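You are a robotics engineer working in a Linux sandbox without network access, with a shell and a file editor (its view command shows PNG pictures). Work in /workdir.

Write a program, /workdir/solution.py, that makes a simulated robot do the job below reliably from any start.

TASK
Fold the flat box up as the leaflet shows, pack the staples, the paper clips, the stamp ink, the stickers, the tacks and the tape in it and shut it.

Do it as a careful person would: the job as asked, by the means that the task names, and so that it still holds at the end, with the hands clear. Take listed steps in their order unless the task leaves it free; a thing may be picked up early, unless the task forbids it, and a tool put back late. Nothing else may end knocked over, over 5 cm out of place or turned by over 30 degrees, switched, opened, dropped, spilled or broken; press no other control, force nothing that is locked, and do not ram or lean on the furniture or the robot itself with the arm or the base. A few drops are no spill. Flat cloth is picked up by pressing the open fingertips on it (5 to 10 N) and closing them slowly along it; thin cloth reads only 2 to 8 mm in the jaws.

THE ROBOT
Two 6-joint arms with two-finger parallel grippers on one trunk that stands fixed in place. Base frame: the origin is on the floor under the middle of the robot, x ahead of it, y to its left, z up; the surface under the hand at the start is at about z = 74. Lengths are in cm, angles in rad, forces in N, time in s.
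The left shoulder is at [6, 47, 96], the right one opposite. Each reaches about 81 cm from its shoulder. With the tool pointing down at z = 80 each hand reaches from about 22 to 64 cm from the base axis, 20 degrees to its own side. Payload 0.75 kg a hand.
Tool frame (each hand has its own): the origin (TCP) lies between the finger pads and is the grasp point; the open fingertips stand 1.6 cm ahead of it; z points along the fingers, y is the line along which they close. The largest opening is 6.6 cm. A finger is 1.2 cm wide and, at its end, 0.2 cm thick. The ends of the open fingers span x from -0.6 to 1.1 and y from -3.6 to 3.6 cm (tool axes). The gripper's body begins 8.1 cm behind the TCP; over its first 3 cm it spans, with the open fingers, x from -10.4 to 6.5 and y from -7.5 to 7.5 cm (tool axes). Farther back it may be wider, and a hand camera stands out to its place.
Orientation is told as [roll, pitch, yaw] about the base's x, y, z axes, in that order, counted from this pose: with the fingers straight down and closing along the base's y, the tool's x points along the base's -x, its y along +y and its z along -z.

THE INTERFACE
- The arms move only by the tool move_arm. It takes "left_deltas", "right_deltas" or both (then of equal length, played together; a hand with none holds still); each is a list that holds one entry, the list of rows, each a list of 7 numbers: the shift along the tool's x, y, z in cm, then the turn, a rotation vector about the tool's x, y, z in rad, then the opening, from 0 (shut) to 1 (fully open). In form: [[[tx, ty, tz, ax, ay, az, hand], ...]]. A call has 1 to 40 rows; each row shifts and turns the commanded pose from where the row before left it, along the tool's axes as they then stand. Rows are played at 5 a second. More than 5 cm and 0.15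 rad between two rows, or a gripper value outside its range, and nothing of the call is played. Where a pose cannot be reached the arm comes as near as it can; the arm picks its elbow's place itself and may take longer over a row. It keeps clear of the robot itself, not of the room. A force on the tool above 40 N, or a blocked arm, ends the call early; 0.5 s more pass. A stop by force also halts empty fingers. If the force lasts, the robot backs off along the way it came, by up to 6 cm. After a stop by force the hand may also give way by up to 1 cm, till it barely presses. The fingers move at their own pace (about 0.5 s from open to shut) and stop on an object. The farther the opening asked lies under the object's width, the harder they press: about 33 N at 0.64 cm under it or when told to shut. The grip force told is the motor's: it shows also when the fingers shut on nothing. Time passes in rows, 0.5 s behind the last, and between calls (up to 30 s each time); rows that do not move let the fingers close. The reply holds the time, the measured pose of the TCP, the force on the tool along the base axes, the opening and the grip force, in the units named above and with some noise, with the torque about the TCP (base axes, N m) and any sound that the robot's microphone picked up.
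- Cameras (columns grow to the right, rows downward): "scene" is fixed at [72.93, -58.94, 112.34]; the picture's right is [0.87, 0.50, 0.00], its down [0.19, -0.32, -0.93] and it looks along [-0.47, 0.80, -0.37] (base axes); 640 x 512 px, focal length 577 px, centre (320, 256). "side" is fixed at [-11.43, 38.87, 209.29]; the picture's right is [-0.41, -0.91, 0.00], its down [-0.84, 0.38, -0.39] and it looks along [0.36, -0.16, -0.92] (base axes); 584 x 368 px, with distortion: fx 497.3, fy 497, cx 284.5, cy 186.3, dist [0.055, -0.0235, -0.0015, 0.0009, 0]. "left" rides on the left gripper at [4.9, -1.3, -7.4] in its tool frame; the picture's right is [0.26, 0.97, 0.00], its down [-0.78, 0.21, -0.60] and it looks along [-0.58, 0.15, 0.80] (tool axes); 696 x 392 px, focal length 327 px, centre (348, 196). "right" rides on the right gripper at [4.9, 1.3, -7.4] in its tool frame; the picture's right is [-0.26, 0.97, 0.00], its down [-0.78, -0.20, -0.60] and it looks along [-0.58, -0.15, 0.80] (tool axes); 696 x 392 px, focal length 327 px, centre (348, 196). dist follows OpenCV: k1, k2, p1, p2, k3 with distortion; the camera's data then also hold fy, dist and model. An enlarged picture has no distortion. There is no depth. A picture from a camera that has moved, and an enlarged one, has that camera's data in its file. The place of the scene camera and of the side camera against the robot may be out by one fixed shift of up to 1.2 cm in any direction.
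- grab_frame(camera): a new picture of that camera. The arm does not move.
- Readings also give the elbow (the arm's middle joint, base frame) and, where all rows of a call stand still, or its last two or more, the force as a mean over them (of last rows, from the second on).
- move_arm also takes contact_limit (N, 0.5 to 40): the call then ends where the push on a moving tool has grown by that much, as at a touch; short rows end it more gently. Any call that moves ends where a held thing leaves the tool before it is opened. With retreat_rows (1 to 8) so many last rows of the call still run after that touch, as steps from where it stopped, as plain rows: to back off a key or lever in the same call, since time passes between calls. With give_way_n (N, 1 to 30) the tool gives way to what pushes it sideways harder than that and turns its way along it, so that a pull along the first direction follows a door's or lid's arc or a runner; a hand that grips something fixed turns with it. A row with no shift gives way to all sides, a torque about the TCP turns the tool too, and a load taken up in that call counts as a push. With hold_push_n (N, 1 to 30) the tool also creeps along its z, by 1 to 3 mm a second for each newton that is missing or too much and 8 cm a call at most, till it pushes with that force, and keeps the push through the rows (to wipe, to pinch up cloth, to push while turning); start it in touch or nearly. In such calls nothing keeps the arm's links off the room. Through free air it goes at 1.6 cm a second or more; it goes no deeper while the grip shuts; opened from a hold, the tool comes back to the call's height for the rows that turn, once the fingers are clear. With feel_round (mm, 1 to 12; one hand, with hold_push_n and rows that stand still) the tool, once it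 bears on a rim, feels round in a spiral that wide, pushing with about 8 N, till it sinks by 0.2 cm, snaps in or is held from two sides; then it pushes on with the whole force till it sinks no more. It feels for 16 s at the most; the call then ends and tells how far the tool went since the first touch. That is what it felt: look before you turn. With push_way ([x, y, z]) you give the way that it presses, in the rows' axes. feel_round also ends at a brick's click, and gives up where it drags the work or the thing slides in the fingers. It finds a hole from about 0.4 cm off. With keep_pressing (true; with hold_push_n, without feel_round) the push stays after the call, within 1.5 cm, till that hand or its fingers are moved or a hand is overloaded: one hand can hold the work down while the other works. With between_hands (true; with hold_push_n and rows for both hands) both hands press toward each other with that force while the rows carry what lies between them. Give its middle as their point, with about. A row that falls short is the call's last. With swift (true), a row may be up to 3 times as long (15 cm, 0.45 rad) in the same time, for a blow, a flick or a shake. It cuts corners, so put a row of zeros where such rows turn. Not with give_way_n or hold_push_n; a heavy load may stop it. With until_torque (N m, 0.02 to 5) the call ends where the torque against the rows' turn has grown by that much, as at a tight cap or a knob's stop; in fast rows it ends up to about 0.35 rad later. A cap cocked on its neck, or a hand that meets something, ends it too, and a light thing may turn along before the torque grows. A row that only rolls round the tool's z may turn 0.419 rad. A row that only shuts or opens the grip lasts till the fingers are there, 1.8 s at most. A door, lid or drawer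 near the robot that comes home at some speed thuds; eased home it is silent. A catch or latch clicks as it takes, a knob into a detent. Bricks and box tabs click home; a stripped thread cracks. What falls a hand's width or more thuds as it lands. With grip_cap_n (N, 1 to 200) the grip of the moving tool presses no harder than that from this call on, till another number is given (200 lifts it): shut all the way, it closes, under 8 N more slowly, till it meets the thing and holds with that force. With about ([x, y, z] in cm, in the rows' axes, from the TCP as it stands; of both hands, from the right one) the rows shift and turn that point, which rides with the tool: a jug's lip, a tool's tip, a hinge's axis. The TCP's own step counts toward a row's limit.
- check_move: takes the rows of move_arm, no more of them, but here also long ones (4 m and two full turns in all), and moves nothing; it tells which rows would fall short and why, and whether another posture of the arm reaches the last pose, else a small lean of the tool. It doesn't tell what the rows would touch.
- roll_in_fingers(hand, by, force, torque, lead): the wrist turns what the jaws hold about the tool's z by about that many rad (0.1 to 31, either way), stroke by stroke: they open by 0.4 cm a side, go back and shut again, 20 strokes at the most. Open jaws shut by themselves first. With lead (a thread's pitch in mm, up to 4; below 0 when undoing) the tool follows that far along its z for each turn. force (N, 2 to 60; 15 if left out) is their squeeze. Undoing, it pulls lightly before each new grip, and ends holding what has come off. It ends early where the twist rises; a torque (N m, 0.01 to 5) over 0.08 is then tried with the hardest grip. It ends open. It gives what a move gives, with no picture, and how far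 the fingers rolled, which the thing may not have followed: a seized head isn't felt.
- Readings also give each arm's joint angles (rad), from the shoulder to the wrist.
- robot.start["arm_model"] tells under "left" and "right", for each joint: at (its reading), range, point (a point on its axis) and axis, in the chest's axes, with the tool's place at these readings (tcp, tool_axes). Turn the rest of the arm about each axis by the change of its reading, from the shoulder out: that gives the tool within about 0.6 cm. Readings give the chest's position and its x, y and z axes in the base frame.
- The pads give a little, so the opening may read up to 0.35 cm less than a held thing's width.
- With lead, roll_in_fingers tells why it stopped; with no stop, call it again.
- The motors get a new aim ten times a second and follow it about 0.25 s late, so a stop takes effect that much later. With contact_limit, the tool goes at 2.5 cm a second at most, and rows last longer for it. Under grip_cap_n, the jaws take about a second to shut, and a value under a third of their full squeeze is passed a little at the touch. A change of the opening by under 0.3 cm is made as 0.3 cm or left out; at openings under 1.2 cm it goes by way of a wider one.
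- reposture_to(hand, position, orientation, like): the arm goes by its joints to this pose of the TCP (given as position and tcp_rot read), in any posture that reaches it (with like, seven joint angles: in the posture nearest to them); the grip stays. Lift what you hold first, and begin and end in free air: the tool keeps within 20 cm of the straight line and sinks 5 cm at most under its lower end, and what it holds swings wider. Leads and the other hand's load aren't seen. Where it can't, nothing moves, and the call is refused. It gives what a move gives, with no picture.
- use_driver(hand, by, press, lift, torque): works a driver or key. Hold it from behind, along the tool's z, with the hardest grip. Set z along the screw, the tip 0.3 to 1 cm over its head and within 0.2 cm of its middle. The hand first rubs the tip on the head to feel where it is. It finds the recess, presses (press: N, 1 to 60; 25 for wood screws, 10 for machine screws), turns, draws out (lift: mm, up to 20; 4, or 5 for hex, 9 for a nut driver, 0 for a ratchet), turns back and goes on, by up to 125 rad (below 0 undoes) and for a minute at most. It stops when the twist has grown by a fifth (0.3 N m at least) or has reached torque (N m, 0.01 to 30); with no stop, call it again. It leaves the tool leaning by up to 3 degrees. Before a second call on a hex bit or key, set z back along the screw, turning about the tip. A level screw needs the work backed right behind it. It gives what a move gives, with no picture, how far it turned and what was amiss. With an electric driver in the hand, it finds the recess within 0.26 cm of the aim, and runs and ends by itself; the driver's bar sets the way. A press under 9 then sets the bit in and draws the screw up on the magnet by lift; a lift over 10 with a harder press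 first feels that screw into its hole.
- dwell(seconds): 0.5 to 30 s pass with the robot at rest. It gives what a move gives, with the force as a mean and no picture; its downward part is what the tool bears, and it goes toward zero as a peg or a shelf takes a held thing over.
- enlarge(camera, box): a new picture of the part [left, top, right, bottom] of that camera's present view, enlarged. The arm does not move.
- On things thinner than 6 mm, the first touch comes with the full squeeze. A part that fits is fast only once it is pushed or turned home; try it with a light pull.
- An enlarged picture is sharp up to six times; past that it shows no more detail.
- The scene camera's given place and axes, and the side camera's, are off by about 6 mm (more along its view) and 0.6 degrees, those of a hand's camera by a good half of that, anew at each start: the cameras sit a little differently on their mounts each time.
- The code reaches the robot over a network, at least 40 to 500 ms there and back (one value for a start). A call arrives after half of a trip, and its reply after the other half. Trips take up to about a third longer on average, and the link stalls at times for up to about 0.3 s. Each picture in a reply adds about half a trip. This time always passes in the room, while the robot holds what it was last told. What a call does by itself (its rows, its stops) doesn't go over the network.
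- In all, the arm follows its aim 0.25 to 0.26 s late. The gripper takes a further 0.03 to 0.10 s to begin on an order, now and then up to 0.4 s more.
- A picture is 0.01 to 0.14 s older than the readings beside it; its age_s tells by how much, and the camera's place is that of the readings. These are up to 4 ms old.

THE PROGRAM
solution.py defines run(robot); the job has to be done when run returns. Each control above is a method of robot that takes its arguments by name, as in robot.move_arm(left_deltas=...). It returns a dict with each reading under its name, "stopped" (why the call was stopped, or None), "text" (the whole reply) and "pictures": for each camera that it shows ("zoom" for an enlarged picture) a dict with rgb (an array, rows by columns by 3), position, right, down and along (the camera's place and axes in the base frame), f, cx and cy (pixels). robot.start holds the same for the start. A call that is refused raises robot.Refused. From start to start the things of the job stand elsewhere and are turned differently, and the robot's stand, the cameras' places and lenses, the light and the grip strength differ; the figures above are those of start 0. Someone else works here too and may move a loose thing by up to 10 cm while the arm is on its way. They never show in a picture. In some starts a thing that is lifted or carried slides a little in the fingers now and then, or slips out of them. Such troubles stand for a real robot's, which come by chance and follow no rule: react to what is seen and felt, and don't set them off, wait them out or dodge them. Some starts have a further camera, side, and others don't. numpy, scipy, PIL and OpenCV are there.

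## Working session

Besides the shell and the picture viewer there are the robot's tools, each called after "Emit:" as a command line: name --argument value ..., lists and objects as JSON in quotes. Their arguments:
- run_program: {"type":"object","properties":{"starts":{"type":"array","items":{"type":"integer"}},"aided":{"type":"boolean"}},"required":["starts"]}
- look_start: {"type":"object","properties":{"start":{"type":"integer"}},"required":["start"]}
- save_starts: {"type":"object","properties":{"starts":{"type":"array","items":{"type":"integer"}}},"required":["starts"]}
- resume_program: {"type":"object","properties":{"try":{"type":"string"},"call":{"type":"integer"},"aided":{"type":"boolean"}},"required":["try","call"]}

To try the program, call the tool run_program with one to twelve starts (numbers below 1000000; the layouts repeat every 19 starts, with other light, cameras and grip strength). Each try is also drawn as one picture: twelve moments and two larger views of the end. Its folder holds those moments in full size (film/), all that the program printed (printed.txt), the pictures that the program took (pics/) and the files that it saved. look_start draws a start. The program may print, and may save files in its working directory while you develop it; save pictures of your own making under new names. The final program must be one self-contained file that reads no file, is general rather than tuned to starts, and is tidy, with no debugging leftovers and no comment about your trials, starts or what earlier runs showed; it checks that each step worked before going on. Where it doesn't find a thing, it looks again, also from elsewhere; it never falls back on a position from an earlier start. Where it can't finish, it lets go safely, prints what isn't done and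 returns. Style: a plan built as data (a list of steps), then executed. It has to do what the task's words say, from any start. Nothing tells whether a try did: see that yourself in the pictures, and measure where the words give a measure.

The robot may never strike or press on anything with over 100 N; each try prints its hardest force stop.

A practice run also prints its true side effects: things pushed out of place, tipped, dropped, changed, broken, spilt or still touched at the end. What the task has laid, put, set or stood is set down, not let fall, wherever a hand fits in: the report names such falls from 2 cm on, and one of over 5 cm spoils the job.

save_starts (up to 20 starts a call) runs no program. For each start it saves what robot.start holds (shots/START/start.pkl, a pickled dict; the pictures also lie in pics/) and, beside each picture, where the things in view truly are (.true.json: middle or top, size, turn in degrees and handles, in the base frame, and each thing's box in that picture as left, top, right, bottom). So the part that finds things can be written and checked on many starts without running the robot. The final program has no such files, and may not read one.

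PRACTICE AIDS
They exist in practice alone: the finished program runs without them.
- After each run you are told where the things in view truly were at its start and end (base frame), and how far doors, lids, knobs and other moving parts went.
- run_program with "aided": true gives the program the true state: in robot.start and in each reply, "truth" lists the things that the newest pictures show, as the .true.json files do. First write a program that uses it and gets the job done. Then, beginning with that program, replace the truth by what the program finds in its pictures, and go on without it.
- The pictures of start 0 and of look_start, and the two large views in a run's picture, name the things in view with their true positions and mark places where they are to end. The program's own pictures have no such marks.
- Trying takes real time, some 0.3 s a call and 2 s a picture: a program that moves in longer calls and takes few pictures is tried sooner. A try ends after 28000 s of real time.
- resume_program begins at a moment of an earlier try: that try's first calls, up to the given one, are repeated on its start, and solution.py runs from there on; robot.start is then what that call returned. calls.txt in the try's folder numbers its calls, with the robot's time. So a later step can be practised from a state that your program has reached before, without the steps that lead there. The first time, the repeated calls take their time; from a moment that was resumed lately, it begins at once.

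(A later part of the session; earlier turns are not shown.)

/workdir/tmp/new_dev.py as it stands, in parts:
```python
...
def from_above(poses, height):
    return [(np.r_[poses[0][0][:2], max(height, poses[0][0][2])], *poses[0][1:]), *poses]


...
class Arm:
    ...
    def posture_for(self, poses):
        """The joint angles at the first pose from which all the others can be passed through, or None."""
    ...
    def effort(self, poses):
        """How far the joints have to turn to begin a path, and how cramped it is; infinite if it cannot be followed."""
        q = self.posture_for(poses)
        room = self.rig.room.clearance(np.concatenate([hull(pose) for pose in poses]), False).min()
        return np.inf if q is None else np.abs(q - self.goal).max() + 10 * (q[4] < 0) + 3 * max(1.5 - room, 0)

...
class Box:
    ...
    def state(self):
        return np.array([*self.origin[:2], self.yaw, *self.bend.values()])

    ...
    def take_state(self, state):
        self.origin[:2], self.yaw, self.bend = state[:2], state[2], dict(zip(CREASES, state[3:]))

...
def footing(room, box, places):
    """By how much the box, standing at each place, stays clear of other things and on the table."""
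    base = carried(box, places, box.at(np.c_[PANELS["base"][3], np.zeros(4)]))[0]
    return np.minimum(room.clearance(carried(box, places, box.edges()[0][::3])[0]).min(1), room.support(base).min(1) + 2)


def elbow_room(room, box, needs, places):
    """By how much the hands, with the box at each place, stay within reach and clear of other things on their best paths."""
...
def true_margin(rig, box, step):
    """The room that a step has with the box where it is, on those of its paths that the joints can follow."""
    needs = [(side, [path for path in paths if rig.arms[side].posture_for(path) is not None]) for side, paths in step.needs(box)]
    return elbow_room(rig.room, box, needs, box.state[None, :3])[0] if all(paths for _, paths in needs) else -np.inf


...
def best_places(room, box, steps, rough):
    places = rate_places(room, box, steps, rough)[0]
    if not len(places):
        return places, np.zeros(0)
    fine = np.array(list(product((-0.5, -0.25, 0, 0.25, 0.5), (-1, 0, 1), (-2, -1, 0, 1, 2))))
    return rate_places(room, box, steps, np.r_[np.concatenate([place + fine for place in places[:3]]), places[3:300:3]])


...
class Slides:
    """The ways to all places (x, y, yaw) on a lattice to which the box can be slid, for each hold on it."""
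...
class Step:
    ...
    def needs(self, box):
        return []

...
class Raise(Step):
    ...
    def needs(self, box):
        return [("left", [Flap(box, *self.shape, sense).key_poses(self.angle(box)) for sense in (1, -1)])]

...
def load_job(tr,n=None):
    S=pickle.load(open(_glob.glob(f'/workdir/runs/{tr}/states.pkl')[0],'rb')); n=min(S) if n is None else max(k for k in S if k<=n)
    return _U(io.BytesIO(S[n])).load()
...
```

Emit:
run_program --starts '[221,216,211,214,212,107]' --aided true

```text
start 221: the program ran to its end; ended at 1753 s after 1095 calls; force stops 0; side effects: none; picture: runs/133_start221/film.png
truly, at the start (base frame, cm): flat box middle [40.3, 22.2, 74.1], turned -15.0 degrees; staples middle [36.6, -9.4, 75.3], turned -97.0 degrees; flat box inside top [40.4, 22.3, 74.3], turned -15.0 degrees; paper clips middle [35.1, -18.1, 75.4], turned -104.0 degrees; stamp ink middle [44.3, -10.8, 75.7], turned -98.0 degrees; stickers middle [42.8, -19.4, 75.3], turned -102.0 degrees; tacks middle [52.0, -12.1, 75.4], turned -95.0 degrees; tape middle [50.5, -20.8, 75.3], turned -103.0 degrees; grey goods tray middle [43.5, -15.1, 74.6], turned -100.0 degrees; flat box front wall middle [37.3, 11.3, 74.1], turned to -0.0 degrees (shut 90.0, open 0.0); flat box wall top middle [36.5, 8.4, 74.1], turned to -0.0 degrees (shut 90.0, open 0.0); flat box inner wall middle [35.7, 5.6, 74.1], turned to -0.0 degrees (shut 90.0, open 0.0); flat box left front ear middle [25.0, 14.8, 74.1], turned to -0.0 degrees (shut 90.0, open 0.0); flat box left side middle [28.0, 25.6, 74.1], turned to 0.0 degrees (shut 90.0, open 0.0); flat box right front ear middle [49.7, 7.9, 74.1], turned to -0.0 degrees (shut 90.0, open 0.0);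 flat box right side middle [52.7, 18.8, 74.1], turned to 0.0 degrees (shut 90.0, open 0.0)
truly, at the end (base frame, cm): flat box middle [38.2, 12.7, 74.1], turned 10.0 degrees; staples middle [44.7, 10.7, 75.2], turned -169.0 degrees; paper clips middle [33.3, 9.4, 75.3], turned 10.0 degrees; stamp ink middle [37.9, 16.1, 75.6], turned -169.0 degrees; stickers middle [43.7, 16.1, 75.2], turned 100.0 degrees; tacks middle [32.2, 14.6, 75.3], turned -170.0 degrees; tape middle [39.4, 10.2, 75.2], turned 143.0 degrees; flat box back wall middle [36.7, 21.3, 76.8], turned to 87.7 degrees (shut 90.0, open 0.0); flat box left back ear middle [29.7, 19.6, 76.8], turned to 89.5 degrees (shut 90.0, open 0.0); flat box right back ear middle [43.9, 22.2, 76.8], turned to 89.5 degrees (shut 90.0, open 0.0); grey goods tray middle [43.5, -15.1, 74.6], turned -100.0 degrees; flat box lid middle [38.1, 13.4, 79.2], turned to 94.0 degrees (shut 90.0, open 0.0); flat box left lid wing middle [28.8, 11.4, 77.1], turned to 95.6 degrees (shut 90.0, open 0.0); flat box left side middle [28.3, 10.9, 76.8], turned to 90.1 degrees (shut 90.0, open 0.0); flat box right lid wing middle [47.6, 14.8, 77.1], turned to 94.1 degrees (shut 90.0, open 0.0); flat box right side middle [48.3, 14.5, 76.8], turned to 89.6 degrees (shut 90.0, open 0.0)
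truly, parts that move: flat box front wall turns from 90 (shut) to 0 (open) degrees: -0 at the start, -0.2 to 91.2 on the way, 89.6 at the end; flat box wall top turns from 90 (shut) to 0 (open) degrees: -0 at the start, -0.1 to 100.9 on the way, 80 at the end; flat box inner wall turns from 90 (shut) to 0 (open) degrees: -0 at the start, -0 to 110.3 on the way, 99.1 at the end; flat box left front ear turns from 90 (shut) to 0 (open) degrees: -0 at the start, -46.5 to 156.4 on the way, 89.6 at the end; flat box left side turns from 90 (shut) to 0 (open) degrees: 0 at the start, 0 to 153.2 on the way, 90.1 at the end; flat box right front ear turns from 90 (shut) to 0 (open) degrees: -0 at the start, -68.5 to 157.8 on the way, 89.6 at the end; flat box right side turns from 90 (shut) to 0 (open) degrees: 0 at the start, 0 to 157.6 on the way, 89.6 at the end; flat box left back ear turns from 90 (shut) to 0 (open) degrees: 0 at the start, -46.8 to 154.6 on the way, 89.5 at the end

start 216: the program ran to its end; ended at 1727 s after 1145 calls; force stops 0; side effects: none; picture: runs/133_start216/film.png
truly, at the start (base frame, cm): flat box middle [26.5, 5.1, 74.1], turned 13.0 degrees; staples middle [35.6, -34.9, 75.3], turned 5.0 degrees; flat box inside top [26.5, 5.3, 74.3], turned 13.0 degrees; paper clips middle [44.4, -34.5, 75.4], turned -2.0 degrees; stamp ink middle [35.3, -27.1, 75.7], turned 4.0 degrees; stickers middle [44.1, -26.7, 75.3], turned 0.0 degrees; tacks middle [35.0, -19.3, 75.4], turned 7.0 degrees; tape middle [43.8, -18.9, 75.3], turned -1.0 degrees; flat box front wall middle [29.0, -5.9, 74.1], turned to -0.0 degrees (shut 90.0, open 0.0); flat box wall top middle [29.6, -8.8, 74.1], turned to -0.0 degrees (shut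 90.0, open 0.0); flat box inner wall middle [30.3, -11.7, 74.1], turned to -0.0 degrees (shut 90.0, open 0.0); flat box right front ear middle [41.5, -3.1, 74.1], turned to -0.0 degrees (shut 90.0, open 0.0); flat box right side middle [39.0, 7.9, 74.1], turned to 0.0 degrees (shut 90.0, open 0.0); flat box left front ear middle [16.5, -8.6, 74.1], turned to -0.0 degrees (shut 90.0, open 0.0); flat box left side middle [14.0, 2.3, 74.1], turned to 0.0 degrees (shut 90.0, open 0.0); flat box back wall middle [24.0, 16.2, 74.1], turned to -0.0 degrees (shut 90.0, open 0.0)
truly, at the end (base frame, cm): flat box middle [36.3, 18.1, 74.1], turned 10.0 degrees; staples middle [42.6, 16.1, 75.2], turned 10.0 degrees; flat box inside top [36.3, 18.2, 74.3], turned 10.0 degrees; paper clips middle [31.5, 14.8, 75.3], turned 10.0 degrees; stamp ink middle [35.9, 21.3, 75.6], turned 10.0 degrees; stickers middle [41.5, 21.8, 75.2], turned 10.0 degrees; tacks middle [30.1, 20.0, 75.3], turned 9.0 degrees; tape middle [37.1, 15.9, 75.2], turned 47.0 degrees; grey goods tray middle [39.7, -26.9, 74.6], turned 2.0 degrees; flat box back wall middle [34.7, 26.7, 76.8], turned to 87.8 degrees (shut 90.0, open 0.0); flat box right back ear middle [41.9, 27.6, 76.8], turned to 89.5 degrees (shut 90.0, open 0.0); flat box lid middle [36.2, 18.8, 79.1], turned to 94.6 degrees (shut 90.0, open 0.0); flat box left lid wing middle [26.8, 16.8, 77.0], turned to 92.8 degrees (shut 90.0, open 0.0); flat box right lid wing middle [45.7, 20.2, 77.0], turned to 92.9 degrees (shut 90.0, open 0.0); flat box left side middle [26.3, 16.2, 76.8], turned to 89.7 degrees (shut 90.0, open 0.0); flat box right side middle [46.3, 19.9, 76.8], turned to 90.0 degrees (shut 90.0, open 0.0)
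truly, parts that move: flat box front wall turns from 90 (shut) to 0 (open) degrees: -0 at the start, -0.2 to 90.5 on the way, 89.5 at the end; flat box wall top turns from 90 (shut) to 0 (open) degrees: -0 at the start, -0 to 97.3 on the way, 81.3 at the end; flat box inner wall turns from 90 (shut) to 0 (open) degrees: -0 at the start, -0 to 109 on the way, 97.9 at the end; flat box right front ear turns from 90 (shut) to 0 (open) degrees: -0 at the start, -56.3 to 157.8 on the way, 89.6 at the end; flat box right side turns from 90 (shut) to 0 (open) degrees: 0 at the start, 0 to 154.2 on the way, 90 at the end; flat box left front ear turns from 90 (shut) to 0 (open) degrees: -0 at the start, -66.7 to 158.5 on the way, 89.6 at the end; flat box left side turns from 90 (shut) to 0 (open) degrees: 0 at the start, 0 to 157.2 on the way, 89.7 at the end; flat box back wall turns from 90 (shut) to 0 (open) degrees: -0 at the start, -1 to 90.5 on the way, 87.8 at the end

start 211: the program ran to its end; ended at 1612 s after 1031 calls; force stops 0; side effects: none; picture: runs/133_start211/film.png
truly, at the start (base frame, cm): flat box middle [42.9, 16.9, 74.1], turned -11.0 degrees; staples middle [49.1, -31.4, 75.3], turned 63.0 degrees; flat box inside top [43.0, 17.1, 74.3], turned -11.0 degrees; paper clips middle [53.4, -23.8, 75.4], turned 56.0 degrees; stamp ink middle [42.3, -27.5, 75.7], turned 62.0 degrees; stickers middle [46.7, -19.9, 75.3], turned 58.0 degrees; tacks middle [35.5, -23.7, 75.4], turned 65.0 degrees; tape middle [39.9, -16.0, 75.3], turned 57.0 degrees; grey goods tray middle [44.5, -23.7, 74.6], turned 60.0 degrees; flat box left front ear middle [28.3, 8.2, 74.1], turned to -0.0 degrees (shut 90.0, open 0.0); flat box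 left side middle [30.3, 19.3, 74.1], turned to 0.0 degrees (shut 90.0, open 0.0); flat box front wall middle [40.9, 5.8, 74.1], turned to -0.0 degrees (shut 90.0, open 0.0); flat box wall top middle [40.3, 2.8, 74.1], turned to -0.0 degrees (shut 90.0, open 0.0); flat box inner wall middle [39.8, 0.0, 74.1], turned to -0.0 degrees (shut 90.0, open 0.0); flat box left back ear middle [32.4, 30.3, 74.1], turned to 0.0 degrees (shut 90.0, open 0.0); flat box right front ear middle [53.5, 3.5, 74.1], turned to -0.0 degrees (shut 90.0, open 0.0)
truly, at the end (base frame, cm): flat box middle [39.5, 10.3, 74.1], turned 3.0 degrees; staples middle [44.8, 7.7, 75.2], turned -177.0 degrees; flat box inside top [39.5, 10.5, 74.3], turned 3.0 degrees; paper clips middle [34.1, 7.7, 75.3], turned -178.0 degrees; stamp ink middle [39.4, 13.4, 75.6], turned -178.0 degrees; stickers middle [45.2, 13.2, 75.2], turned -87.0 degrees; tacks middle [33.4, 13.0, 75.3], turned 3.0 degrees; tape middle [39.9, 7.9, 75.2], turned 93.0 degrees; grey goods tray middle [44.5, -23.7, 74.6], turned 60.0 degrees; flat box left back ear middle [31.8, 18.3, 76.8], turned to 89.5 degrees (shut 90.0, open 0.0); flat box back wall middle [39.0, 19.1, 76.8], turned to 87.8 degrees (shut 90.0, open 0.0); flat box right back ear middle [46.2, 19.1, 76.8], turned to 89.5 degrees (shut 90.0, open 0.0); flat box lid middle [39.5, 11.1, 79.1], turned to 94.6 degrees (shut 90.0, open 0.0); flat box left lid wing middle [30.0, 10.2, 77.1], turned to 96.2 degrees (shut 90.0, open 0.0); flat box left side middle [29.4, 9.8, 76.8], turned to 90.1 degrees (shut 90.0, open 0.0); flat box right lid wing middle [49.0, 11.4, 77.0], turned to 93.9 degrees (shut 90.0, open 0.0)
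truly, parts that move: flat box left front ear turns from 90 (shut) to 0 (open) degrees: -0 at the start, -67.6 to 158.3 on the way, 89.6 at the end; flat box left side turns from 90 (shut) to 0 (open) degrees: 0 at the start, 0 to 157.1 on the way, 90.1 at the end; flat box front wall turns from 90 (shut) to 0 (open) degrees: -0 at the start, -0.3 to 90.6 on the way, 89.5 at the end; flat box wall top turns from 90 (shut) to 0 (open) degrees: -0 at the start, -0.2 to 100.6 on the way, 81.3 at the end; flat box inner wall turns from 90 (shut) to 0 (open) degrees: -0 at the start, -0 to 110.1 on the way, 97.8 at the end; flat box left back ear turns from 90 (shut) to 0 (open) degrees: 0 at the start, -67.6 to 156.3 on the way, 89.5 at the end; flat box right front ear turns from 90 (shut) to 0 (open) degrees: -0 at the start, -33.9 to 153.6 on the way, 89.6 at the end; flat box left lid wing turns from 90 (shut) to 0 (open) degrees: 0 at the start, 0 to 165.3 on the way, 96.2 at the end

start 214: the program ran to its end; ended at 1679 s after 1027 calls; force stops 0; side effects: none; picture: runs/133_start214/film.png
truly, at the start (base frame, cm): flat box middle [37.8, 17.2, 74.1], turned 6.0 degrees; staples middle [47.7, -12.1, 75.3], turned 173.0 degrees; flat box inside top [37.8, 17.3, 74.3], turned 6.0 degrees; paper clips middle [39.0, -10.6, 75.4], turned 166.0 degrees; stamp ink middle [46.4, -19.8, 75.7], turned 172.0 degrees; stickers middle [37.7, -18.3, 75.3], turned 168.0 degrees; tacks middle [45.1, -27.5, 75.4], turned 175.0 degrees; tape middle [36.4, -26.0, 75.3], turned 167.0 degrees; flat box front wall middle [39.0, 5.9, 74.1], turned to -0.0 degrees (shut 90.0, open 0.0); flat box wall top middle [39.4, 2.9, 74.1], turned to -0.0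 degrees (shut 90.0, open 0.0); flat box inner wall middle [39.7, 0.0, 74.1], turned to -0.0 degrees (shut 90.0, open 0.0); flat box left front ear middle [26.3, 4.6, 74.1], turned to -0.0 degrees (shut 90.0, open 0.0); grey goods tray middle [42.0, -19.0, 74.6], turned 170.0 degrees; flat box left side middle [25.0, 15.8, 74.1], turned to -0.0 degrees (shut 90.0, open 0.0); flat box right front ear middle [51.7, 7.4, 74.1], turned to -0.0 degrees (shut 90.0, open 0.0); flat box right side middle [50.5, 18.6, 74.1], turned to 0.0 degrees (shut 90.0, open 0.0)
truly, at the end (base frame, cm): flat box middle [38.6, 14.3, 74.1], turned 4.0 degrees; staples middle [44.6, 11.9, 75.2], turned -176.0 degrees; flat box inside top [38.6, 14.5, 74.3], turned 4.0 degrees; paper clips middle [33.3, 11.5, 75.3], turned -176.0 degrees; stamp ink middle [38.3, 17.5, 75.6], turned -175.0 degrees; stickers middle [44.4, 17.5, 75.2], turned -176.0 degrees; tacks middle [32.8, 17.2, 75.3], turned -177.0 degrees; tape middle [38.8, 12.1, 75.2], turned 157.0 degrees; flat box left back ear middle [30.8, 22.1, 76.8], turned to 89.5 degrees (shut 90.0, open 0.0); flat box back wall middle [38.0, 23.1, 76.8], turned to 87.8 degrees (shut 90.0, open 0.0); grey goods tray middle [42.0, -19.0, 74.6], turned 170.0 degrees; flat box right back ear middle [45.2, 23.2, 76.8], turned to 89.5 degrees (shut 90.0, open 0.0); flat box lid middle [38.6, 15.0, 79.1], turned to 94.5 degrees (shut 90.0, open 0.0); flat box left lid wing middle [29.2, 14.1, 77.1], turned to 97.2 degrees (shut 90.0, open 0.0); flat box left side middle [28.5, 13.6, 76.8], turned to 90.3 degrees (shut 90.0, open 0.0); flat box right lid wing middle [48.0, 15.5, 77.1], turned to 97.3 degrees (shut 90.0, open 0.0)
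truly, parts that move: flat box front wall turns from 90 (shut) to 0 (open) degrees: -0 at the start, -0.3 to 90.7 on the way, 89.5 at the end; flat box wall top turns from 90 (shut) to 0 (open) degrees: -0 at the start, -0.1 to 97.9 on the way, 80.7 at the end; flat box inner wall turns from 90 (shut) to 0 (open) degrees: -0 at the start, -0 to 109.3 on the way, 98.4 at the end; flat box left front ear turns from 90 (shut) to 0 (open) degrees: -0 at the start, -61.3 to 157.6 on the way, 89.6 at the end; flat box left side turns from 90 (shut) to 0 (open) degrees: -0 at the start, -0 to 155.6 on the way, 90.3 at the end; flat box right front ear turns from 90 (shut) to 0 (open) degrees: -0 at the start, -56.9 to 159.6 on the way, 89.6 at the end; flat box right side turns from 90 (shut) to 0 (open) degrees: 0 at the start, 0 to 154.3 on the way, 89.7 at the end; flat box left back ear turns from 90 (shut) to 0 (open) degrees: 0 at the start, -61.3 to 156.2 on the way, 89.5 at the end

start 212: the program ran to its end; ended at 596 s after 309 calls; force stops 0; side effects: none; picture: runs/133_start212/film.png
truly, at the start (base frame, cm): flat box middle [31.6, 20.8, 74.1], turned -1.0 degrees; staples middle [37.9, -10.6, 75.3], turned -121.0 degrees; flat box inside top [31.6, 21.0, 74.3], turned -1.0 degrees; paper clips middle [33.0, -17.8, 75.4], turned -128.0 degrees; stamp ink middle [44.4, -14.9, 75.7], turned -122.0 degrees; stickers middle [39.5, -22.2, 75.3], turned -126.0 degrees; tacks middle [50.9, -19.3, 75.4], turned -119.0 degrees; tape middle [45.9, -26.6, 75.3], turned -127.0 degrees; flat box wall top middle [31.4, 6.5, 74.1], turned to -0.0 degrees (shut 90.0, open 0.0); flat box front wall middle [31.5, 9.5, 74.1], turned to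 -0.0 degrees (shut 90.0, open 0.0); flat box inner wall middle [31.4, 3.5, 74.1], turned to -0.0 degrees (shut 90.0, open 0.0); flat box left front ear middle [18.7, 9.7, 74.1], turned to -0.0 degrees (shut 90.0, open 0.0); grey goods tray middle [41.9, -18.6, 74.6], turned -124.0 degrees; flat box right front ear middle [44.3, 9.4, 74.1], turned to -0.0 degrees (shut 90.0, open 0.0); flat box left side middle [18.8, 20.9, 74.1], turned to 0.0 degrees (shut 90.0, open 0.0); flat box right side middle [44.4, 20.6, 74.1], turned to 0.0 degrees (shut 90.0, open 0.0)
truly, at the end (base frame, cm): flat box middle [43.8, 57.2, 74.1], turned -34.0 degrees; staples middle [37.9, -10.6, 75.3], turned -121.0 degrees; flat box inside top [43.9, 57.3, 74.3], turned -34.0 degrees; paper clips middle [33.0, -17.8, 75.4], turned -128.0 degrees; stamp ink middle [44.4, -14.9, 75.7], turned -122.0 degrees; stickers middle [39.5, -22.2, 75.3], turned -126.0 degrees; tacks middle [50.9, -19.3, 75.4], turned -119.0 degrees; tape middle [45.9, -26.6, 75.3], turned -127.0 degrees; flat box inner wall middle [34.1, 42.9, 74.2], turned to -0.0 degrees (shut 90.0, open 0.0); flat box wall top middle [35.8, 45.3, 74.2], turned to -0.0 degrees (shut 90.0, open 0.0); flat box left front ear middle [28.5, 54.0, 76.8], turned to -12.7 degrees (shut 90.0, open 0.0); flat box right front ear middle [47.4, 41.6, 76.8], turned to -32.7 degrees (shut 90.0, open 0.0); flat box front wall middle [37.4, 47.8, 74.2], turned to 0.2 degrees (shut 90.0, open 0.0); grey goods tray middle [41.9, -18.6, 74.6], turned -124.0 degrees; flat box right side middle [52.2, 51.5, 76.8], turned to 90.2 degrees (shut 90.0, open 0.0); flat box left side middle [35.3, 62.9, 76.8], turned to 86.9 degrees (shut 90.0, open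 0.0)
truly, parts that move: flat box wall top turns from 90 (shut) to 0 (open) degrees: -0 at the start, -0 to 0.1 on the way, -0 at the end; flat box front wall turns from 90 (shut) to 0 (open) degrees: -0 at the start, -0 to 0.6 on the way, 0.2 at the end; flat box inner wall turns from 90 (shut) to 0 (open) degrees: -0 at the start, -0 to -0 on the way, -0 at the end; flat box left front ear turns from 90 (shut) to 0 (open) degrees: -0 at the start, -27.9 to 0.5 on the way, -12.7 at the end; flat box right front ear turns from 90 (shut) to 0 (open) degrees: -0 at the start, -62.6 to -0 on the way, -32.7 at the end; flat box left side turns from 90 (shut) to 0 (open) degrees: 0 at the start, 0 to 146.8 on the way, 86.9 at the end; flat box right side turns from 90 (shut) to 0 (open) degrees: 0 at the start, 0 to 156.1 on the way, 90.2 at the end; flat box back wall turns from 90 (shut) to 0 (open) degrees: -0 at the start, -0.7 to 0.2 on the way, 0 at the end
Trying to turn in the left front ear: the left hand cannot work at [27. 53. 79.].
Trying to turn in the left front ear: the left hand cannot work at [27. 53. 79.].
Trying to turn in the left front ear: the left hand cannot work at [27. 53. 79.].
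Trying to turn in the left front ear: the left hand cannot work at [27. 53. 79.].
Trying to turn in the left front ear: the left hand cannot work at [27. 53. 79.].

start 107: the program ran to its end; ended at 1609 s after 1036 calls; force stops 0; side effects: none; picture: runs/133_start107/film.png
truly, at the start (base frame, cm): flat box middle [40.3, 22.2, 74.1], turned -16.0 degrees; staples middle [36.6, -9.5, 75.3], turned -97.0 degrees; flat box inside top [40.4, 22.3, 74.3], turned -16.0 degrees; paper clips middle [35.1, -18.1, 75.4], turned -104.0 degrees; stamp ink middle [44.3, -10.8, 75.7], turned -98.0 degrees; stickers middle [42.8, -19.4, 75.3], turned -102.0 degrees; tacks middle [52.0, -12.1, 75.4], turned -95.0 degrees; tape middle [50.5, -20.8, 75.3], turned -103.0 degrees; flat box wall top middle [36.5, 8.4, 74.1], turned to -0.0 degrees (shut 90.0, open 0.0); flat box inner wall middle [35.7, 5.5, 74.1], turned to -0.0 degrees (shut 90.0, open 0.0); flat box front wall middle [37.3, 11.2, 74.1], turned to -0.0 degrees (shut 90.0, open 0.0); flat box left front ear middle [25.0, 14.7, 74.1], turned to -0.0 degrees (shut 90.0, open 0.0); flat box right front ear middle [49.7, 7.9, 74.1], turned to -0.0 degrees (shut 90.0, open 0.0); flat box left side middle [28.0, 25.6, 74.1], turned to 0.0 degrees (shut 90.0, open 0.0); grey goods tray middle [43.5, -15.1, 74.6], turned -100.0 degrees; flat box right side middle [52.7, 18.7, 74.1], turned to 0.0 degrees (shut 90.0, open 0.0)
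truly, at the end (base frame, cm): flat box middle [37.3, 17.3, 74.1], turned 2.0 degrees; staples middle [42.6, 14.6, 75.2], turned -177.0 degrees; paper clips middle [32.3, 14.8, 75.3], turned -177.0 degrees; stamp ink middle [37.3, 20.6, 75.6], turned 3.0 degrees; stickers middle [43.0, 20.1, 75.2], turned -88.0 degrees; tacks middle [31.2, 20.1, 75.3], turned 2.0 degrees; tape middle [37.3, 15.3, 75.2], turned -33.0 degrees; flat box left back ear middle [29.8, 25.4, 76.8], turned to 89.5 degrees (shut 90.0, open 0.0); flat box back wall middle [36.9, 26.1, 76.8], turned to 87.8 degrees (shut 90.0, open 0.0); flat box right back ear middle [44.1, 26.0, 76.7], turned to 89.5 degrees (shut 90.0, open 0.0); flat box lid middle [37.3, 18.0, 79.1], turned to 94.5 degrees (shut 90.0, open 0.0); grey goods tray middle [43.5, -15.1, 74.6], turned -100.0 degrees; flat box left lid wing middle [27.8, 17.4, 77.1], turned to 95.9 degrees (shut 90.0, open 0.0); flat box left side middle [27.2, 16.9, 76.8], turned to 90.4 degrees (shut 90.0, open 0.0); flat box right lid wing middle [46.7, 18.2, 77.1], turned to 97.3 degrees (shut 90.0, open 0.0); flat box right side middle [47.4, 17.7, 76.8], turned to 91.3 degrees (shut 90.0, open 0.0)
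truly, parts that move: flat box wall top turns from 90 (shut) to 0 (open) degrees: -0 at the start, -0.1 to 99.2 on the way, 80.8 at the end; flat box inner wall turns from 90 (shut) to 0 (open) degrees: -0 at the start, -0 to 110.2 on the way, 98.3 at the end; flat box front wall turns from 90 (shut) to 0 (open) degrees: -0 at the start, -0.2 to 91.2 on the way, 89.5 at the end; flat box left front ear turns from 90 (shut) to 0 (open) degrees: -0 at the start, -56.6 to 158.4 on the way, 89.6 at the end; flat box right front ear turns from 90 (shut) to 0 (open) degrees: -0 at the start, -78.8 to 158.1 on the way, 89.6 at the end; flat box left side turns from 90 (shut) to 0 (open) degrees: 0 at the start, 0 to 154.2 on the way, 90.4 at the end; flat box right side turns from 90 (shut) to 0 (open) degrees: 0 at the start, 0 to 161.6 on the way, 91.3 at the end; flat box left back ear turns from 90 (shut) to 0 (open) degrees: 0 at the start, -56.6 to 155.2 on the way, 89.5 at the end
Trying to turn in the right front ear: the left hand cannot work at [57. 20. 79.].
Trying to crease the top of the front wall: the left hand missed the card.
```

```bash
cd /workdir && cut -c1-330 runs/133_start212/log.txt | tail -32; for s in 221 216 211 214 107; do echo "== $s"; grep -o "BYWALL [a-z]* d=[0-9.]*\|LEG [a-z]* [a-z]* w=[0-9.]* gap=[-0-9.]*\|TROUBLE.*\|ALL DONE" runs/133_start$s/log.txt | sed 's/left/L/;s/right/R/;s/LEG //' | tr '\n' ';'; echo; done; cat src/75_placing.py
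```

```text
#194 right side/4 32.2,21.4,0 RS=88(92)  @194 
#194 left side/0 32.2,21.4,0 LS=0 
  slide [32.25 21.41  0.19] -> [ 39.25  52.41 -34.81] margin -4.8 -> 4.1
.
#205 left side/0 39.9,52.6,-35 err=0.4,-0.1,-0.3 LS=0(0) | dz 0.1 o=6.5 F=24 a=0 h=0.4 | shut o=5.7 F=25 a=0 h=0.3 26 25 22 | tilt 53 o=5.0 F=22 a=52 h=-0.2 9 | back o=6.5 F=9 a=25 h=-0.2
...
#224 left side/1 40.0,52.4,-35 err=0.3,-0.1,-0.8 LS=23(25) | dz 0.1 o=6.6 F=29 a=25 h=0.2 | shut o=6.5 F=27 a=25 h=-0.2 24 26 23 | tilt 86 o=4.7 F=23 a=81 h=-0.1 11 | back o=6.6 F=11 a=44 h=-0.1
...
#246 left side/2 40.5,52.2,-35 err=0.3,-0.2,-0.8 LS=40(44) | dz 0.1 o=6.6 F=27 a=44 h=0.3 31 23 27 24 | over 154 o=1.3 F=24 a=146 h=0.5 | held o=1.3 F=25 a=147 h=0.4 14 | back o=5.2 F=14 a=87 h=0.1
..
#266 left side/3 41.4,52.1,-34 err=0.3,-0.1,-0.2 LS=84(87)  @266 .
#268 left front ear/0 41.5,52.1,-34 err=0.3,-0.2,-0.0 LFE=-10(-13) 
  slide [ 41.48  52.08 -33.73] -> [ 43.23  57.08 -33.73] margin -1.2 -> 1.7
..
#281 left front ear/0 43.4,57.2,-34 err=0.4,-0.2,-0.3 LFE=-13(-13) 
  !! TROUBLE the left hand cannot work at [27. 53. 79.]
.
#286 left front ear/1 43.2,57.2,-34 LFE=-13(-13) 
  !! TROUBLE the left hand cannot work at [27. 53. 79.]
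.
#291 left front ear/2 43.1,57.2,-34 LFE=-13(-13) 
  !! TROUBLE the left hand cannot work at [27. 53. 79.]
.
#296 left front ear/3 43.2,57.3,-34 err=0.3,-0.1,-0.6 LFE=-13(-13) 
  !! TROUBLE the left hand cannot work at [27. 53. 79.]
.
#301 left front ear/4 43.2,57.3,-34 LFE=-13(-13) 
  !! TROUBLE the left hand cannot work at [27. 53. 79.]
.
#306 left front ear/5 43.3,57.3,-34 err=0.3,-0.0,-0.4 LFE=-13(-13) 
FAILED turn in the left front ear the left hand cannot work at [27. 53. 79.]
t 595.7
== 221
R hand w=2.8 gap=10.4;L pack w=2.8 gap=2.3;L pack w=2.8 gap=2.0;R hand w=3.6 gap=13.0;L pack w=3.6 gap=2.1;R hand w=2.6 gap=11.3;L pack w=2.6 gap=2.1;R hand w=4.0 gap=16.4;L pack w=4.0 gap=2.1;R hand w=3.2 gap=13.9;L pack w=3.2 gap=2.7;R hand w=4.2 gap=16.4;L pack w=4.2 gap=1.3;ALL DONE;
== 216
R hand w=2.8 gap=43.0;L pack w=2.8 gap=9.4;R hand w=3.6 gap=43.3;L pack w=3.6 gap=10.0;R hand w=2.6 gap=35.7;L pack w=2.6 gap=9.8;R hand w=4.0 gap=35.7;L pack w=4.0 gap=9.6;R hand w=3.2 gap=27.1;L pack w=3.2 gap=10.2;R hand w=4.2 gap=19.2;L pack w=4.2 gap=10.8;ALL DONE;
== 211
BYWALL R d=0.8;L pack w=2.8 gap=1.0;BYWALL R d=0.9;L pack w=3.6 gap=2.3;BYWALL R d=1.4;L pack w=2.6 gap=0.7;BYWALL R d=1.1;L pack w=4.0 gap=1.7;BYWALL R d=1.3;L pack w=3.2 gap=0.8;BYWALL R d=0.8;L pack w=4.2 gap=1.8;ALL DONE;
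== 214
BYWALL R d=0.9;L pack w=2.8 gap=2.3;BYWALL R d=1.5;L pack w=3.6 gap=1.7;BYWALL R d=1.3;L pack w=2.6 gap=3.2;R hand w=4.0 gap=19.0;L pack w=4.0 gap=4.6;BYWALL R d=0.9;L pack w=3.2 gap=0.8;R hand w=4.2 gap=27.1;L pack w=4.2 gap=4.3;ALL DONE;
== 107
TROUBLE the L hand cannot work at [57. 20. 79.];TROUBLE the L hand missed the card;R hand w=2.8 gap=7.9;L pack w=2.8 gap=4.5;R hand w=3.6 gap=15.0;L pack w=3.6 gap=4.1;R hand w=2.6 gap=13.3;L pack w=2.6 gap=4.0;R hand w=4.0 gap=18.9;L pack w=4.0 gap=3.8;R hand w=3.2 gap=14.6;L pack w=3.2 gap=3.5;R hand w=4.2 gap=21.6;L pack w=4.2 gap=3.6;ALL DONE;
# ---------------------------------------------------------------- where the box has to stand

def carried(box, places, points):
    """Points that go with the box, for each of many places (x, y, yaw) of it; and the turns."""
    turns = Rotation.from_euler("z", places[:, 2:] - box.yaw, degrees=True).as_matrix()
    origins = np.c_[places[:, :2], np.full(len(places), box.origin[2])]
    return (np.asarray(points) - box.origin) @ turns.transpose(0, 2, 1) + origins[:, None], turns


def footing(room, box, places):
    """By how much the box, standing at each place, stays clear of other things and on the table."""
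    base = carried(box, places, box.at(np.c_[PANELS["base"][3], np.zeros(4)]))[0]
    return np.minimum(room.clearance(carried(box, places, box.edges()[0][::3])[0]).min(1), room.support(base).min(1) + 2)


def elbow_room(room, box, needs, places):
    """By how much the hands, with the box at each place, stay within reach and clear of other things on their best paths."""
    def margin(side, path):
        points, turns = carried(box, places, [pose[0] for pose in path])
        reach = leeway(side, points, turns[:, None] @ np.array([pose[1] for pose in path]))
        borne = np.where(points[..., 2] < TABLE + 2.5, room.support(points) + 3, np.inf)
        hands = carried(box, places, np.concatenate([hull(pose) for pose in path]))[0]
        return np.minimum(np.minimum(reach, borne).min(1), room.clearance(hands).min(1))

    return np.min([np.full(len(places), 9.0)] + [np.max([margin(side, path) for path in paths], 0) for side, paths in needs], 0)


def roomiest(arm, box, paths):
    """Of several paths that do the same, the one with the most room that the arm can follow."""
    def worth(path):
        return min(elbow_room(arm.rig.room, box, [(arm.side, [path])], box.state[None, :3])[0], 2.5) - 0.3 * arm.effort(path)

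    return max(paths, key=worth)


def true_margin(rig, box, step):
    """The room that a step has with the box where it is, on those of its paths that the joints can follow."""
    needs = [(side, [path for path in paths if rig.arms[side].posture_for(path) is not None]) for side, paths in step.needs(box)]
    return elbow_room(rig.room, box, needs, box.state[None, :3])[0] if all(paths for _, paths in needs) else -np.inf


def rate_places(room, box, steps, places):
    """The places that will do for the first step, and that step's margin at each; those that also suit the next steps come first."""
    room_left = elbow_room(room, box, steps[0].needs(box), places)
    places, room_left = places[room_left > -1], room_left[room_left > -1]
    if len(places):
        room_left = np.minimum(room_left, 1.5 * footing(room, box, places))
    worth = 4 * np.minimum(room_left, 1.5) + np.minimum(room_left, 4) - np.linalg.norm((places - box.state[:3]) * [0.1, 0.1, 0.05], axis=1)
    lasting = room_left.copy()
    for step in steps[1:]:
        still = lasting > 0
        if still.any():
            lasting[still] = np.minimum(lasting[still], elbow_room(room, box, step.needs(box), places[still]))
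            worth += 0.4 * np.clip(lasting, 0, 2.5)
    order = np.argsort(-worth)
    order = order[room_left[order] > -1]
    return places[order], room_left[order]


def best_places(room, box, steps, rough):
    places = rate_places(room, box, steps, rough)[0]
    if not len(places):
        return places, np.zeros(0)
    fine = np.array(list(product((-0.5, -0.25, 0, 0.25, 0.5), (-1, 0, 1), (-2, -1, 0, 1, 2))))
    return rate_places(room, box, steps, np.r_[np.concatenate([place + fine for place in places[:3]]), places[3:300:3]])


def slide_holds(box):
    """The poses by which the left hand can slide the box: pinching a raised side, or else pressing on its floor."""
    sides = [s for hand, s in HANDED.items() if box.bend[f"{hand} side"] > 70]
    if box.bend["back wall"] > 8:  # The long side of the hand's body points away from the raised lid.
        return [on_side(box, s, -4.5, 0, 1) for s in sides] + [astride_front(box, u, -8.35, 3.7, 0) for u in (-4, 4)]
    if sides:
        return [on_side(box, s, v, 0, sense) for s in sides for v in (3, -3) for sense in (1, -1)]
    return [on_floor(box, u, v, across) for u, v in ((0, 5), (5, 5), (-5, 5), (0, 14), (5, 0), (-5, 14)) for across in (X, -X, Y, -Y)]


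class Slides:
    """The ways to all places (x, y, yaw) on a lattice to which the box can be slid, for each hold on it."""

    LEAST, STRIDE, COUNT = np.array([18, -4, -40]), np.array([1.0, 2.0, 4.0]), np.array([45, 41, 19])
    NEIGHBOURS = np.array(list(product((-1, 0, 1), repeat=3)))
    LENGTHS = np.linalg.norm(NEIGHBOURS * [1, 2, 1.5], axis=1)
    BARRED = 1e4

    def __init__(self, arm, box):
        self.arm, self.box, self.holds, room = arm, box, slide_holds(box), arm.rig.room
        self.own = np.clip(np.int32((box.state[:3] - self.LEAST) // self.STRIDE), 0, self.COUNT - 1)
        self.places = box.state[:3] + (np.moveaxis(np.indices(self.COUNT), 0, -1) - self.own) * self.STRIDE
        clear = np.array([footing(room, box, sheet.reshape(-1, 3)) for sheet in self.places]).reshape(self.COUNT)
        free, self.lengths = clear > min(clear[tuple(self.own)] - 0.2, 0.3), []
        for hold in self.holds:
            least = np.full(self.COUNT, -1.0)
            least[free] = elbow_room(room, box, [("left", [[hold]])], self.places[free])
            toll = np.where(least > 0.5, 0.05 + np.clip(2.5 - np.minimum(clear, least), 0, None) ** 2, self.BARRED)
            self.lengths.append(self.spread(toll))
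        self.reached = self.places[np.min(self.lengths, 0) < self.BARRED]

    def spread(self, toll):
        """How long the way to each place is, tolls included."""
        lengths, before = np.full(self.COUNT, self.BARRED), None
        lengths[tuple(self.own)] = 0 if toll[tuple(self.own)] < self.BARRED else self.BARRED
        while not np.array_equal(lengths, before):
            lengths, before = np.minimum(lengths, grey_erosion(lengths, structure=-self.LENGTHS.reshape(3, 3, 3)) + toll), lengths
        return lengths

    def path(self, place):
        """The poses in which the hand slides the box to a place; None if it cannot."""
        box, found = self.box, []
        for hold, lengths in zip(self.holds, self.lengths):
            cell, route = np.clip(np.int32(np.round((place - box.state[:3]) / self.STRIDE)) + self.own, 0, self.COUNT - 1), [place]
            length = lengths[tuple(cell)]
            while 0 < lengths[tuple(cell)] < self.BARRED:
                around = np.clip(cell + self.NEIGHBOURS, 0, self.COUNT - 1)
                cell = around[np.argmin(lengths[tuple(around.T)] + self.LENGTHS)]
                route.append(self.places[tuple(cell)])
            if length < self.BARRED:
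                own = (hold[0] - box.origin) @ box.axes, box.axes.T @ hold[1], hold[2]
                path = [hold] + [Box(x, y, box.origin[2], yaw).place(own) for x, y, yaw in route[:max(len(route) - 1, 1):2][::-1]]
                found.append((self.arm.effort(path) + 0.15 * np.linalg.norm(own[0] - [0, 6, 0]) + 0.02 * length, path))
        effort, path = min(found, key=lambda item: item[0], default=(np.inf, None))
        return path if effort < np.inf else None


def slide(arm, box, path, goods):
    """Slides the box along a path, and with it the goods that are in it."""
    packed, before = [good for good in goods if good.inside(box)], (box.origin.copy(), box.axes)
    pressing = path[0][2] > 0
    arm.begin(path, SPAN if pressing else 4.5, box.above)
    if pressing:
        hold_down(arm, path[0], 12)
    else:
        pinch(arm, path[0], 4.5)
    start = arm.pose()
    with suppress(Trouble):
        arm.move(*path[1:], step=1.5, turn=0.05)
        for _ in range(2):
            (point, axes), (aim, aimed) = arm.pose(), forward(arm.side, arm.goal)
            arm.move((aim + (path[-1][0] - point) * [1, 1, 0], spin(Z * turn_of(path[-1][1] @ axes.T)) @ aimed))
    point, axes = arm.pose()
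    turn = np.degrees(turn_of(axes @ start[1].T)[2])
    box.take_state(np.r_[(point + rot(Z, turn) @ (box.origin - start[0]))[:2], box.yaw + turn, box.state[3:]])
    for good in packed:
        good.move_with(before, (box.origin, box.axes))
    arm.push = Arm.push
    arm.move((point + Z * pressing, axes))
    if not pressing:
        arm.grip(3.0)
    arm.rise(box.above)


def better_place(rig, box, steps, enough):
    """The path that slides the box to where the first of some steps needs it; None if it may stay."""
    here = true_margin(rig, box, steps[0])
    if here > enough:
        return None
    slides = Slides(rig.left, box)
    for place, margin in list(zip(*best_places(rig.room, box, steps, slides.reached)))[:150]:
        wanted = max(here + 0.4, min(margin - 0.5, 1.5), -0.6)
        if margin > wanted and true_margin(rig, box.in_state(np.r_[place, box.state[3:]]), steps[0]) > wanted:
            path = slides.path(place)
            if path:
                log(f'\n  slide {box.state[:3]} -> {place} margin {here:.1f} -> {margin:.1f}')
                return path
    if here < -0.6:
        raise Trouble("there is no room for the hands")
    return None
```

```bash
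cd /workdir && cp solution.py tmp/new_dev.py && cp solution_131.py solution.py && sed -n 192,226p src/80_steps.py && grep -n -A8 "^def from_above" src/*.py | cut -d- -f3- && grep -n -A32 "def posture_for" src/20_arm.py | cut -d- -f2- && grep -n "\.begin(" src/*.py | cut -c1-150 && cd tmp && cat > c5.py <<'E'
from c1 import *
N.log=lambda *a,**k:print(*a)
job,plan,i,_,_=N.load_job('133_start212',266); box=job.box; rig=job.rig; step=plan[i]
print(job.room.leaflet[0],job.room.table.points[job.room.table.vertices].round())
for st in ([41.48,52.08,-33.73],[43.3,57.3,-34]):
    box.take_state(np.r_[st,box.state[3:]])
    print(st,'margin',N.true_margin(rig,box,step),'footing',N.footing(job.room,box,box.state[None,:3]))
    for side,paths in step.needs(box):
        for p in paths: print('  path',np.round(p[0][0]),N.elbow_room(job.room,box,[(side,[p])],box.state[None,:3]).round(1),rig.left.effort(p),[rig.left.posture_for(N.from_above(p,f)) is not None for f in (80,82,83,box.above)],box.above)
    S=N.Slides(rig.left,box); R=S.reached; print('reached',len(R),R.min(0),R.max(0),[int((l<1e4).sum()) for l in S.lengths])
    print('holds',[round(N.elbow_room(job.room,box,[('left',[[h]])],box.state[None,:3])[0],1) for h in S.holds])
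    P,M=N.best_places(job.room,box,plan[i:],R); print(len(P),np.c_[P,M][:6].round(1))
E
python3 c5.py; grep -B1 -A1 "slide\|TROUBLE" ../runs/133_start107/log.txt | cut -c1-150 | grep -A3 -B5 "cannot work"
```

```text
class TurnEar(Step):
    """An ear has to be nearly square to its side: one that overhangs the next wall jams it."""

    def __init__(self, hand, end):
        self.ear, self.side, self.signs = f"{hand} {end} ear", f"{hand} side", (HANDED[hand], -1 if end == "front" else 1)
        self.name = f"turn in the {self.ear}"

    def key_poses(self, box, sense):
        over, back = ear_paths(box, *self.signs, sense)
        return over[::3] + back[-1:]

    def needs(self, box):
        return [("left", [self.key_poses(box, sense) for sense in (1, -1)])]

    def look(self, job):
        inspect(job.left, job.box, [self.ear], [self.ear, self.side], 0.35 if self.done(job) else 0.13)

    def done(self, job):
        return job.box.bend[self.ear] > 78 - 4 * max(self.tried - 1, 0)

    def attempt(self, job):
        box, arm = job.box, job.left
        over, back = ear_paths(box, *self.signs, min((1, -1), key=lambda sense: arm.effort(self.key_poses(box, sense))))
        wide = SPAN if box.bend[self.ear] < 30 else 4.5
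        arm.begin(over, wide, box.above)
        pinch(arm, over[0], wide)
        box.loosen({self.ear: 115})
        arm.move(*over[1:], turn=0.147)
        arm.hold(4)
        say('bent',arm,box) #dev
        arm.move(*back, turn=0.147)
        arm.grip(3.0)
        box.bend[self.ear] = 86


src/10_geometry.py:174:def from_above(poses, height):
    return [(np.r_[poses[0][0][:2], max(height, poses[0][0][2])], *poses[0][1:]), *poses]


BODY = np.array([(x, y, z) for z in (-8.1, -12.0)
                 for x, y in ((0, 7.5), (0, -7.5), (6, 0), (4, 4.5), (4, -4.5), (-5, 5), (-5, -5), (-10.4, 0))]
                + [(x, y, -HAND) for x, y in product((2, -2), repeat=2)])


135:    def posture_for(self, poses):
        """The joint angles at the first pose from which all the others can be passed through, or None."""
        found = []
        for q in postures(self.side, *poses[0][:2]):
            try:
                path = self.track(poses, 4.0, 0.2, q)[0]
            except Trouble:
                continue
            if all(within_limits(p, 0.09) for p in path):
                found.append(q)
        return max(found, key=lambda q: q[4]) if found else None

    def effort(self, poses):
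        """How far the joints have to turn to begin a path, and how cramped it is; infinite if it cannot be followed."""
        q = self.posture_for(poses)
        room = self.rig.room.clearance(np.concatenate([hull(pose) for pose in poses]), False).min()
        return np.inf if q is None else np.abs(q - self.goal).max() + 10 * (q[4] < 0) + 3 * max(1.5 - room, 0)

    def travel(self, q, floor, opening=None):
        """Swings to joint angles above a height, by a higher way where the straight one passes too near something."""
        def margin(route):
            hands = np.array([hull(forward(self.side, a + share * (b - a))) for a, b in zip([self.goal, *route], route)
                              for share in np.linspace(0.1, 0.9, 9)])
            return min(self.rig.room.clearance(hands).min() - 0.5, hands[..., 2].min() - floor + 3)

        self.rise(floor)
        self.beyond = Arm.beyond
        middle, home = (self.goal + q) / 2, postures(self.side, PARKED[self.side], DOWN)[0]
        ways = [middle + change for change in np.array([(0, -lift, tuck, 0, 0, 0) for lift, tuck in DETOURS])]
        routes = [[q], *[[way, q] for way in (*ways, home) if within_limits(way, 0.05)]]
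        for stop in max(routes, key=lambda route: min(margin(route), 0)):
            try:
                self.swing(stop, opening, grip_cap_n=self.squeeze if opening is None else 200)
src/50_looking.py:110:    arm.begin([pose], 0, box.above)
src/70_goods.py:226:    arm.begin([pose], None, floor)
src/75_placing.py:129:    arm.begin(path, SPAN if pressing else 4.5, box.above)
src/80_steps.py:184:        arm.begin(flap.key_poses(angle), SPAN, box.above)
src/80_steps.py:216:        arm.begin(over, wide, box.above)
src/80_steps.py:249:        job.left.begin([pose], SPAN, job.above)
src/80_steps.py:257:        right.begin(path, 0, box.above)
src/80_steps.py:298:        arm.begin(self.key_poses(box, sense), 3.0, box.above)
src/80_steps.py:331:        right.begin(roll, roll[0][2], box.above)
src/80_steps.py:340:        left.begin(wipe, wipe[0][2], TABLE + 10)
src/80_steps.py:376:        arm.begin([astride_front(box, u, -8.35, 0.8, 0)], 3.5, box.above)
src/80_steps.py:448:            arm.begin([above, taking], SPAN, job.above)
src/80_steps.py:503:        right.begin(hold, 3.5, TABLE + 14)
src/80_steps.py:506:            left.begin([backed(lift[0], 5), *lift], 3.5, TABLE + 12)
src/80_steps.py:518:        left.begin(scoop, 0, TABLE + 19)
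src/80_steps.py:566:        right.begin(tuck, 0, TABLE + 10)
src/80_steps.py:570:        left.begin(over, SPAN, box.above)
[52.93 22.97 74.  ] [[ 30.  75.]
 [ 17.  49.]
 [ 16.  33.]
 [ 16.  29.]
 [ 16.  13.]
 [ 16.   9.]
 [ 26. -20.]
 [ 48. -32.]
 [ 58. -16.]
 [ 66.   3.]
 [ 63.  43.]
 [ 47.  75.]]
[41.48, 52.08, -33.73] margin -1.1008676932905388 footing [1.36]
  path [25. 47. 79.] [-1.1] 8.92747348737265 [True, True, True, True] 83.71429788074347
  path [25. 48. 79.] [0.] inf [False, False, False, False] 83.71429788074347
reached 1513 [ 30.48  16.08 -37.73] [44.48 66.08 34.27] [827, 825, 754, 743, 1497, 0, 1510, 1509]
holds [np.float64(9.0), np.float64(9.0), np.float64(5.8), np.float64(6.9), np.float64(0.9), np.float64(0.5), np.float64(4.0), np.float64(2.7)]
324 [[ 43.2  56.1 -27.7   1.9]
 [ 43.2  56.1 -29.7   1.9]
 [ 43.2  56.1 -28.7   1.9]
 [ 43.2  57.1 -32.7   1.7]
 [ 43.2  57.1 -33.7   1.8]
 [ 43.2  56.1 -30.7   1.9]]
[43.3, 57.3, -34] margin 1.8513055356938182 footing [1.1]
  path [27. 53. 79.] [0.4] 4.458110232797017 [True, True, True, True] 83.71429788074347
  path [27. 53. 79.] [1.9] 2.2163532293374515 [True, True, True, True] 83.71429788074347
reached 1537 [ 31.3  17.3 -38. ] [45.3 65.3 34. ] [856, 867, 802, 799, 1523, 1520, 1533, 1531]
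holds [np.float64(9.0), np.float64(9.0), np.float64(7.6), np.float64(8.8), np.float64(3.4), np.float64(3.4), np.float64(2.2), np.float64(1.8)]
324 [[ 43.   57.3 -32.    1.7]
 [ 43.3  56.3 -31.    2. ]
 [ 43.   57.3 -33.    1.7]
 [ 43.3  56.3 -30.    1.9]
 [ 43.3  57.3 -34.    1.7]
 [ 43.3  56.3 -32.    2. ]]
#172 left side/0 37.5,22.5,-17 LS=0 
  slide [ 37.52  22.54 -16.61] -> [42.52 33.54 -2.61] margin -0.6 -> 3.3
.
--
#283 right front ear/0 43.8,31.1,6 LFE=83(92) RFE=-40(-40) 
  !! TROUBLE the left hand cannot work at [57. 20. 79.]
[0.87 0.17].
#290 right front ear/1 43.7,31.0,6 LFE=83(92) RFE=-38(-40) 
  slide [43.72 30.98  6.02] -> [38.47 33.98  6.02] margin 0.8 -> 4.0
```

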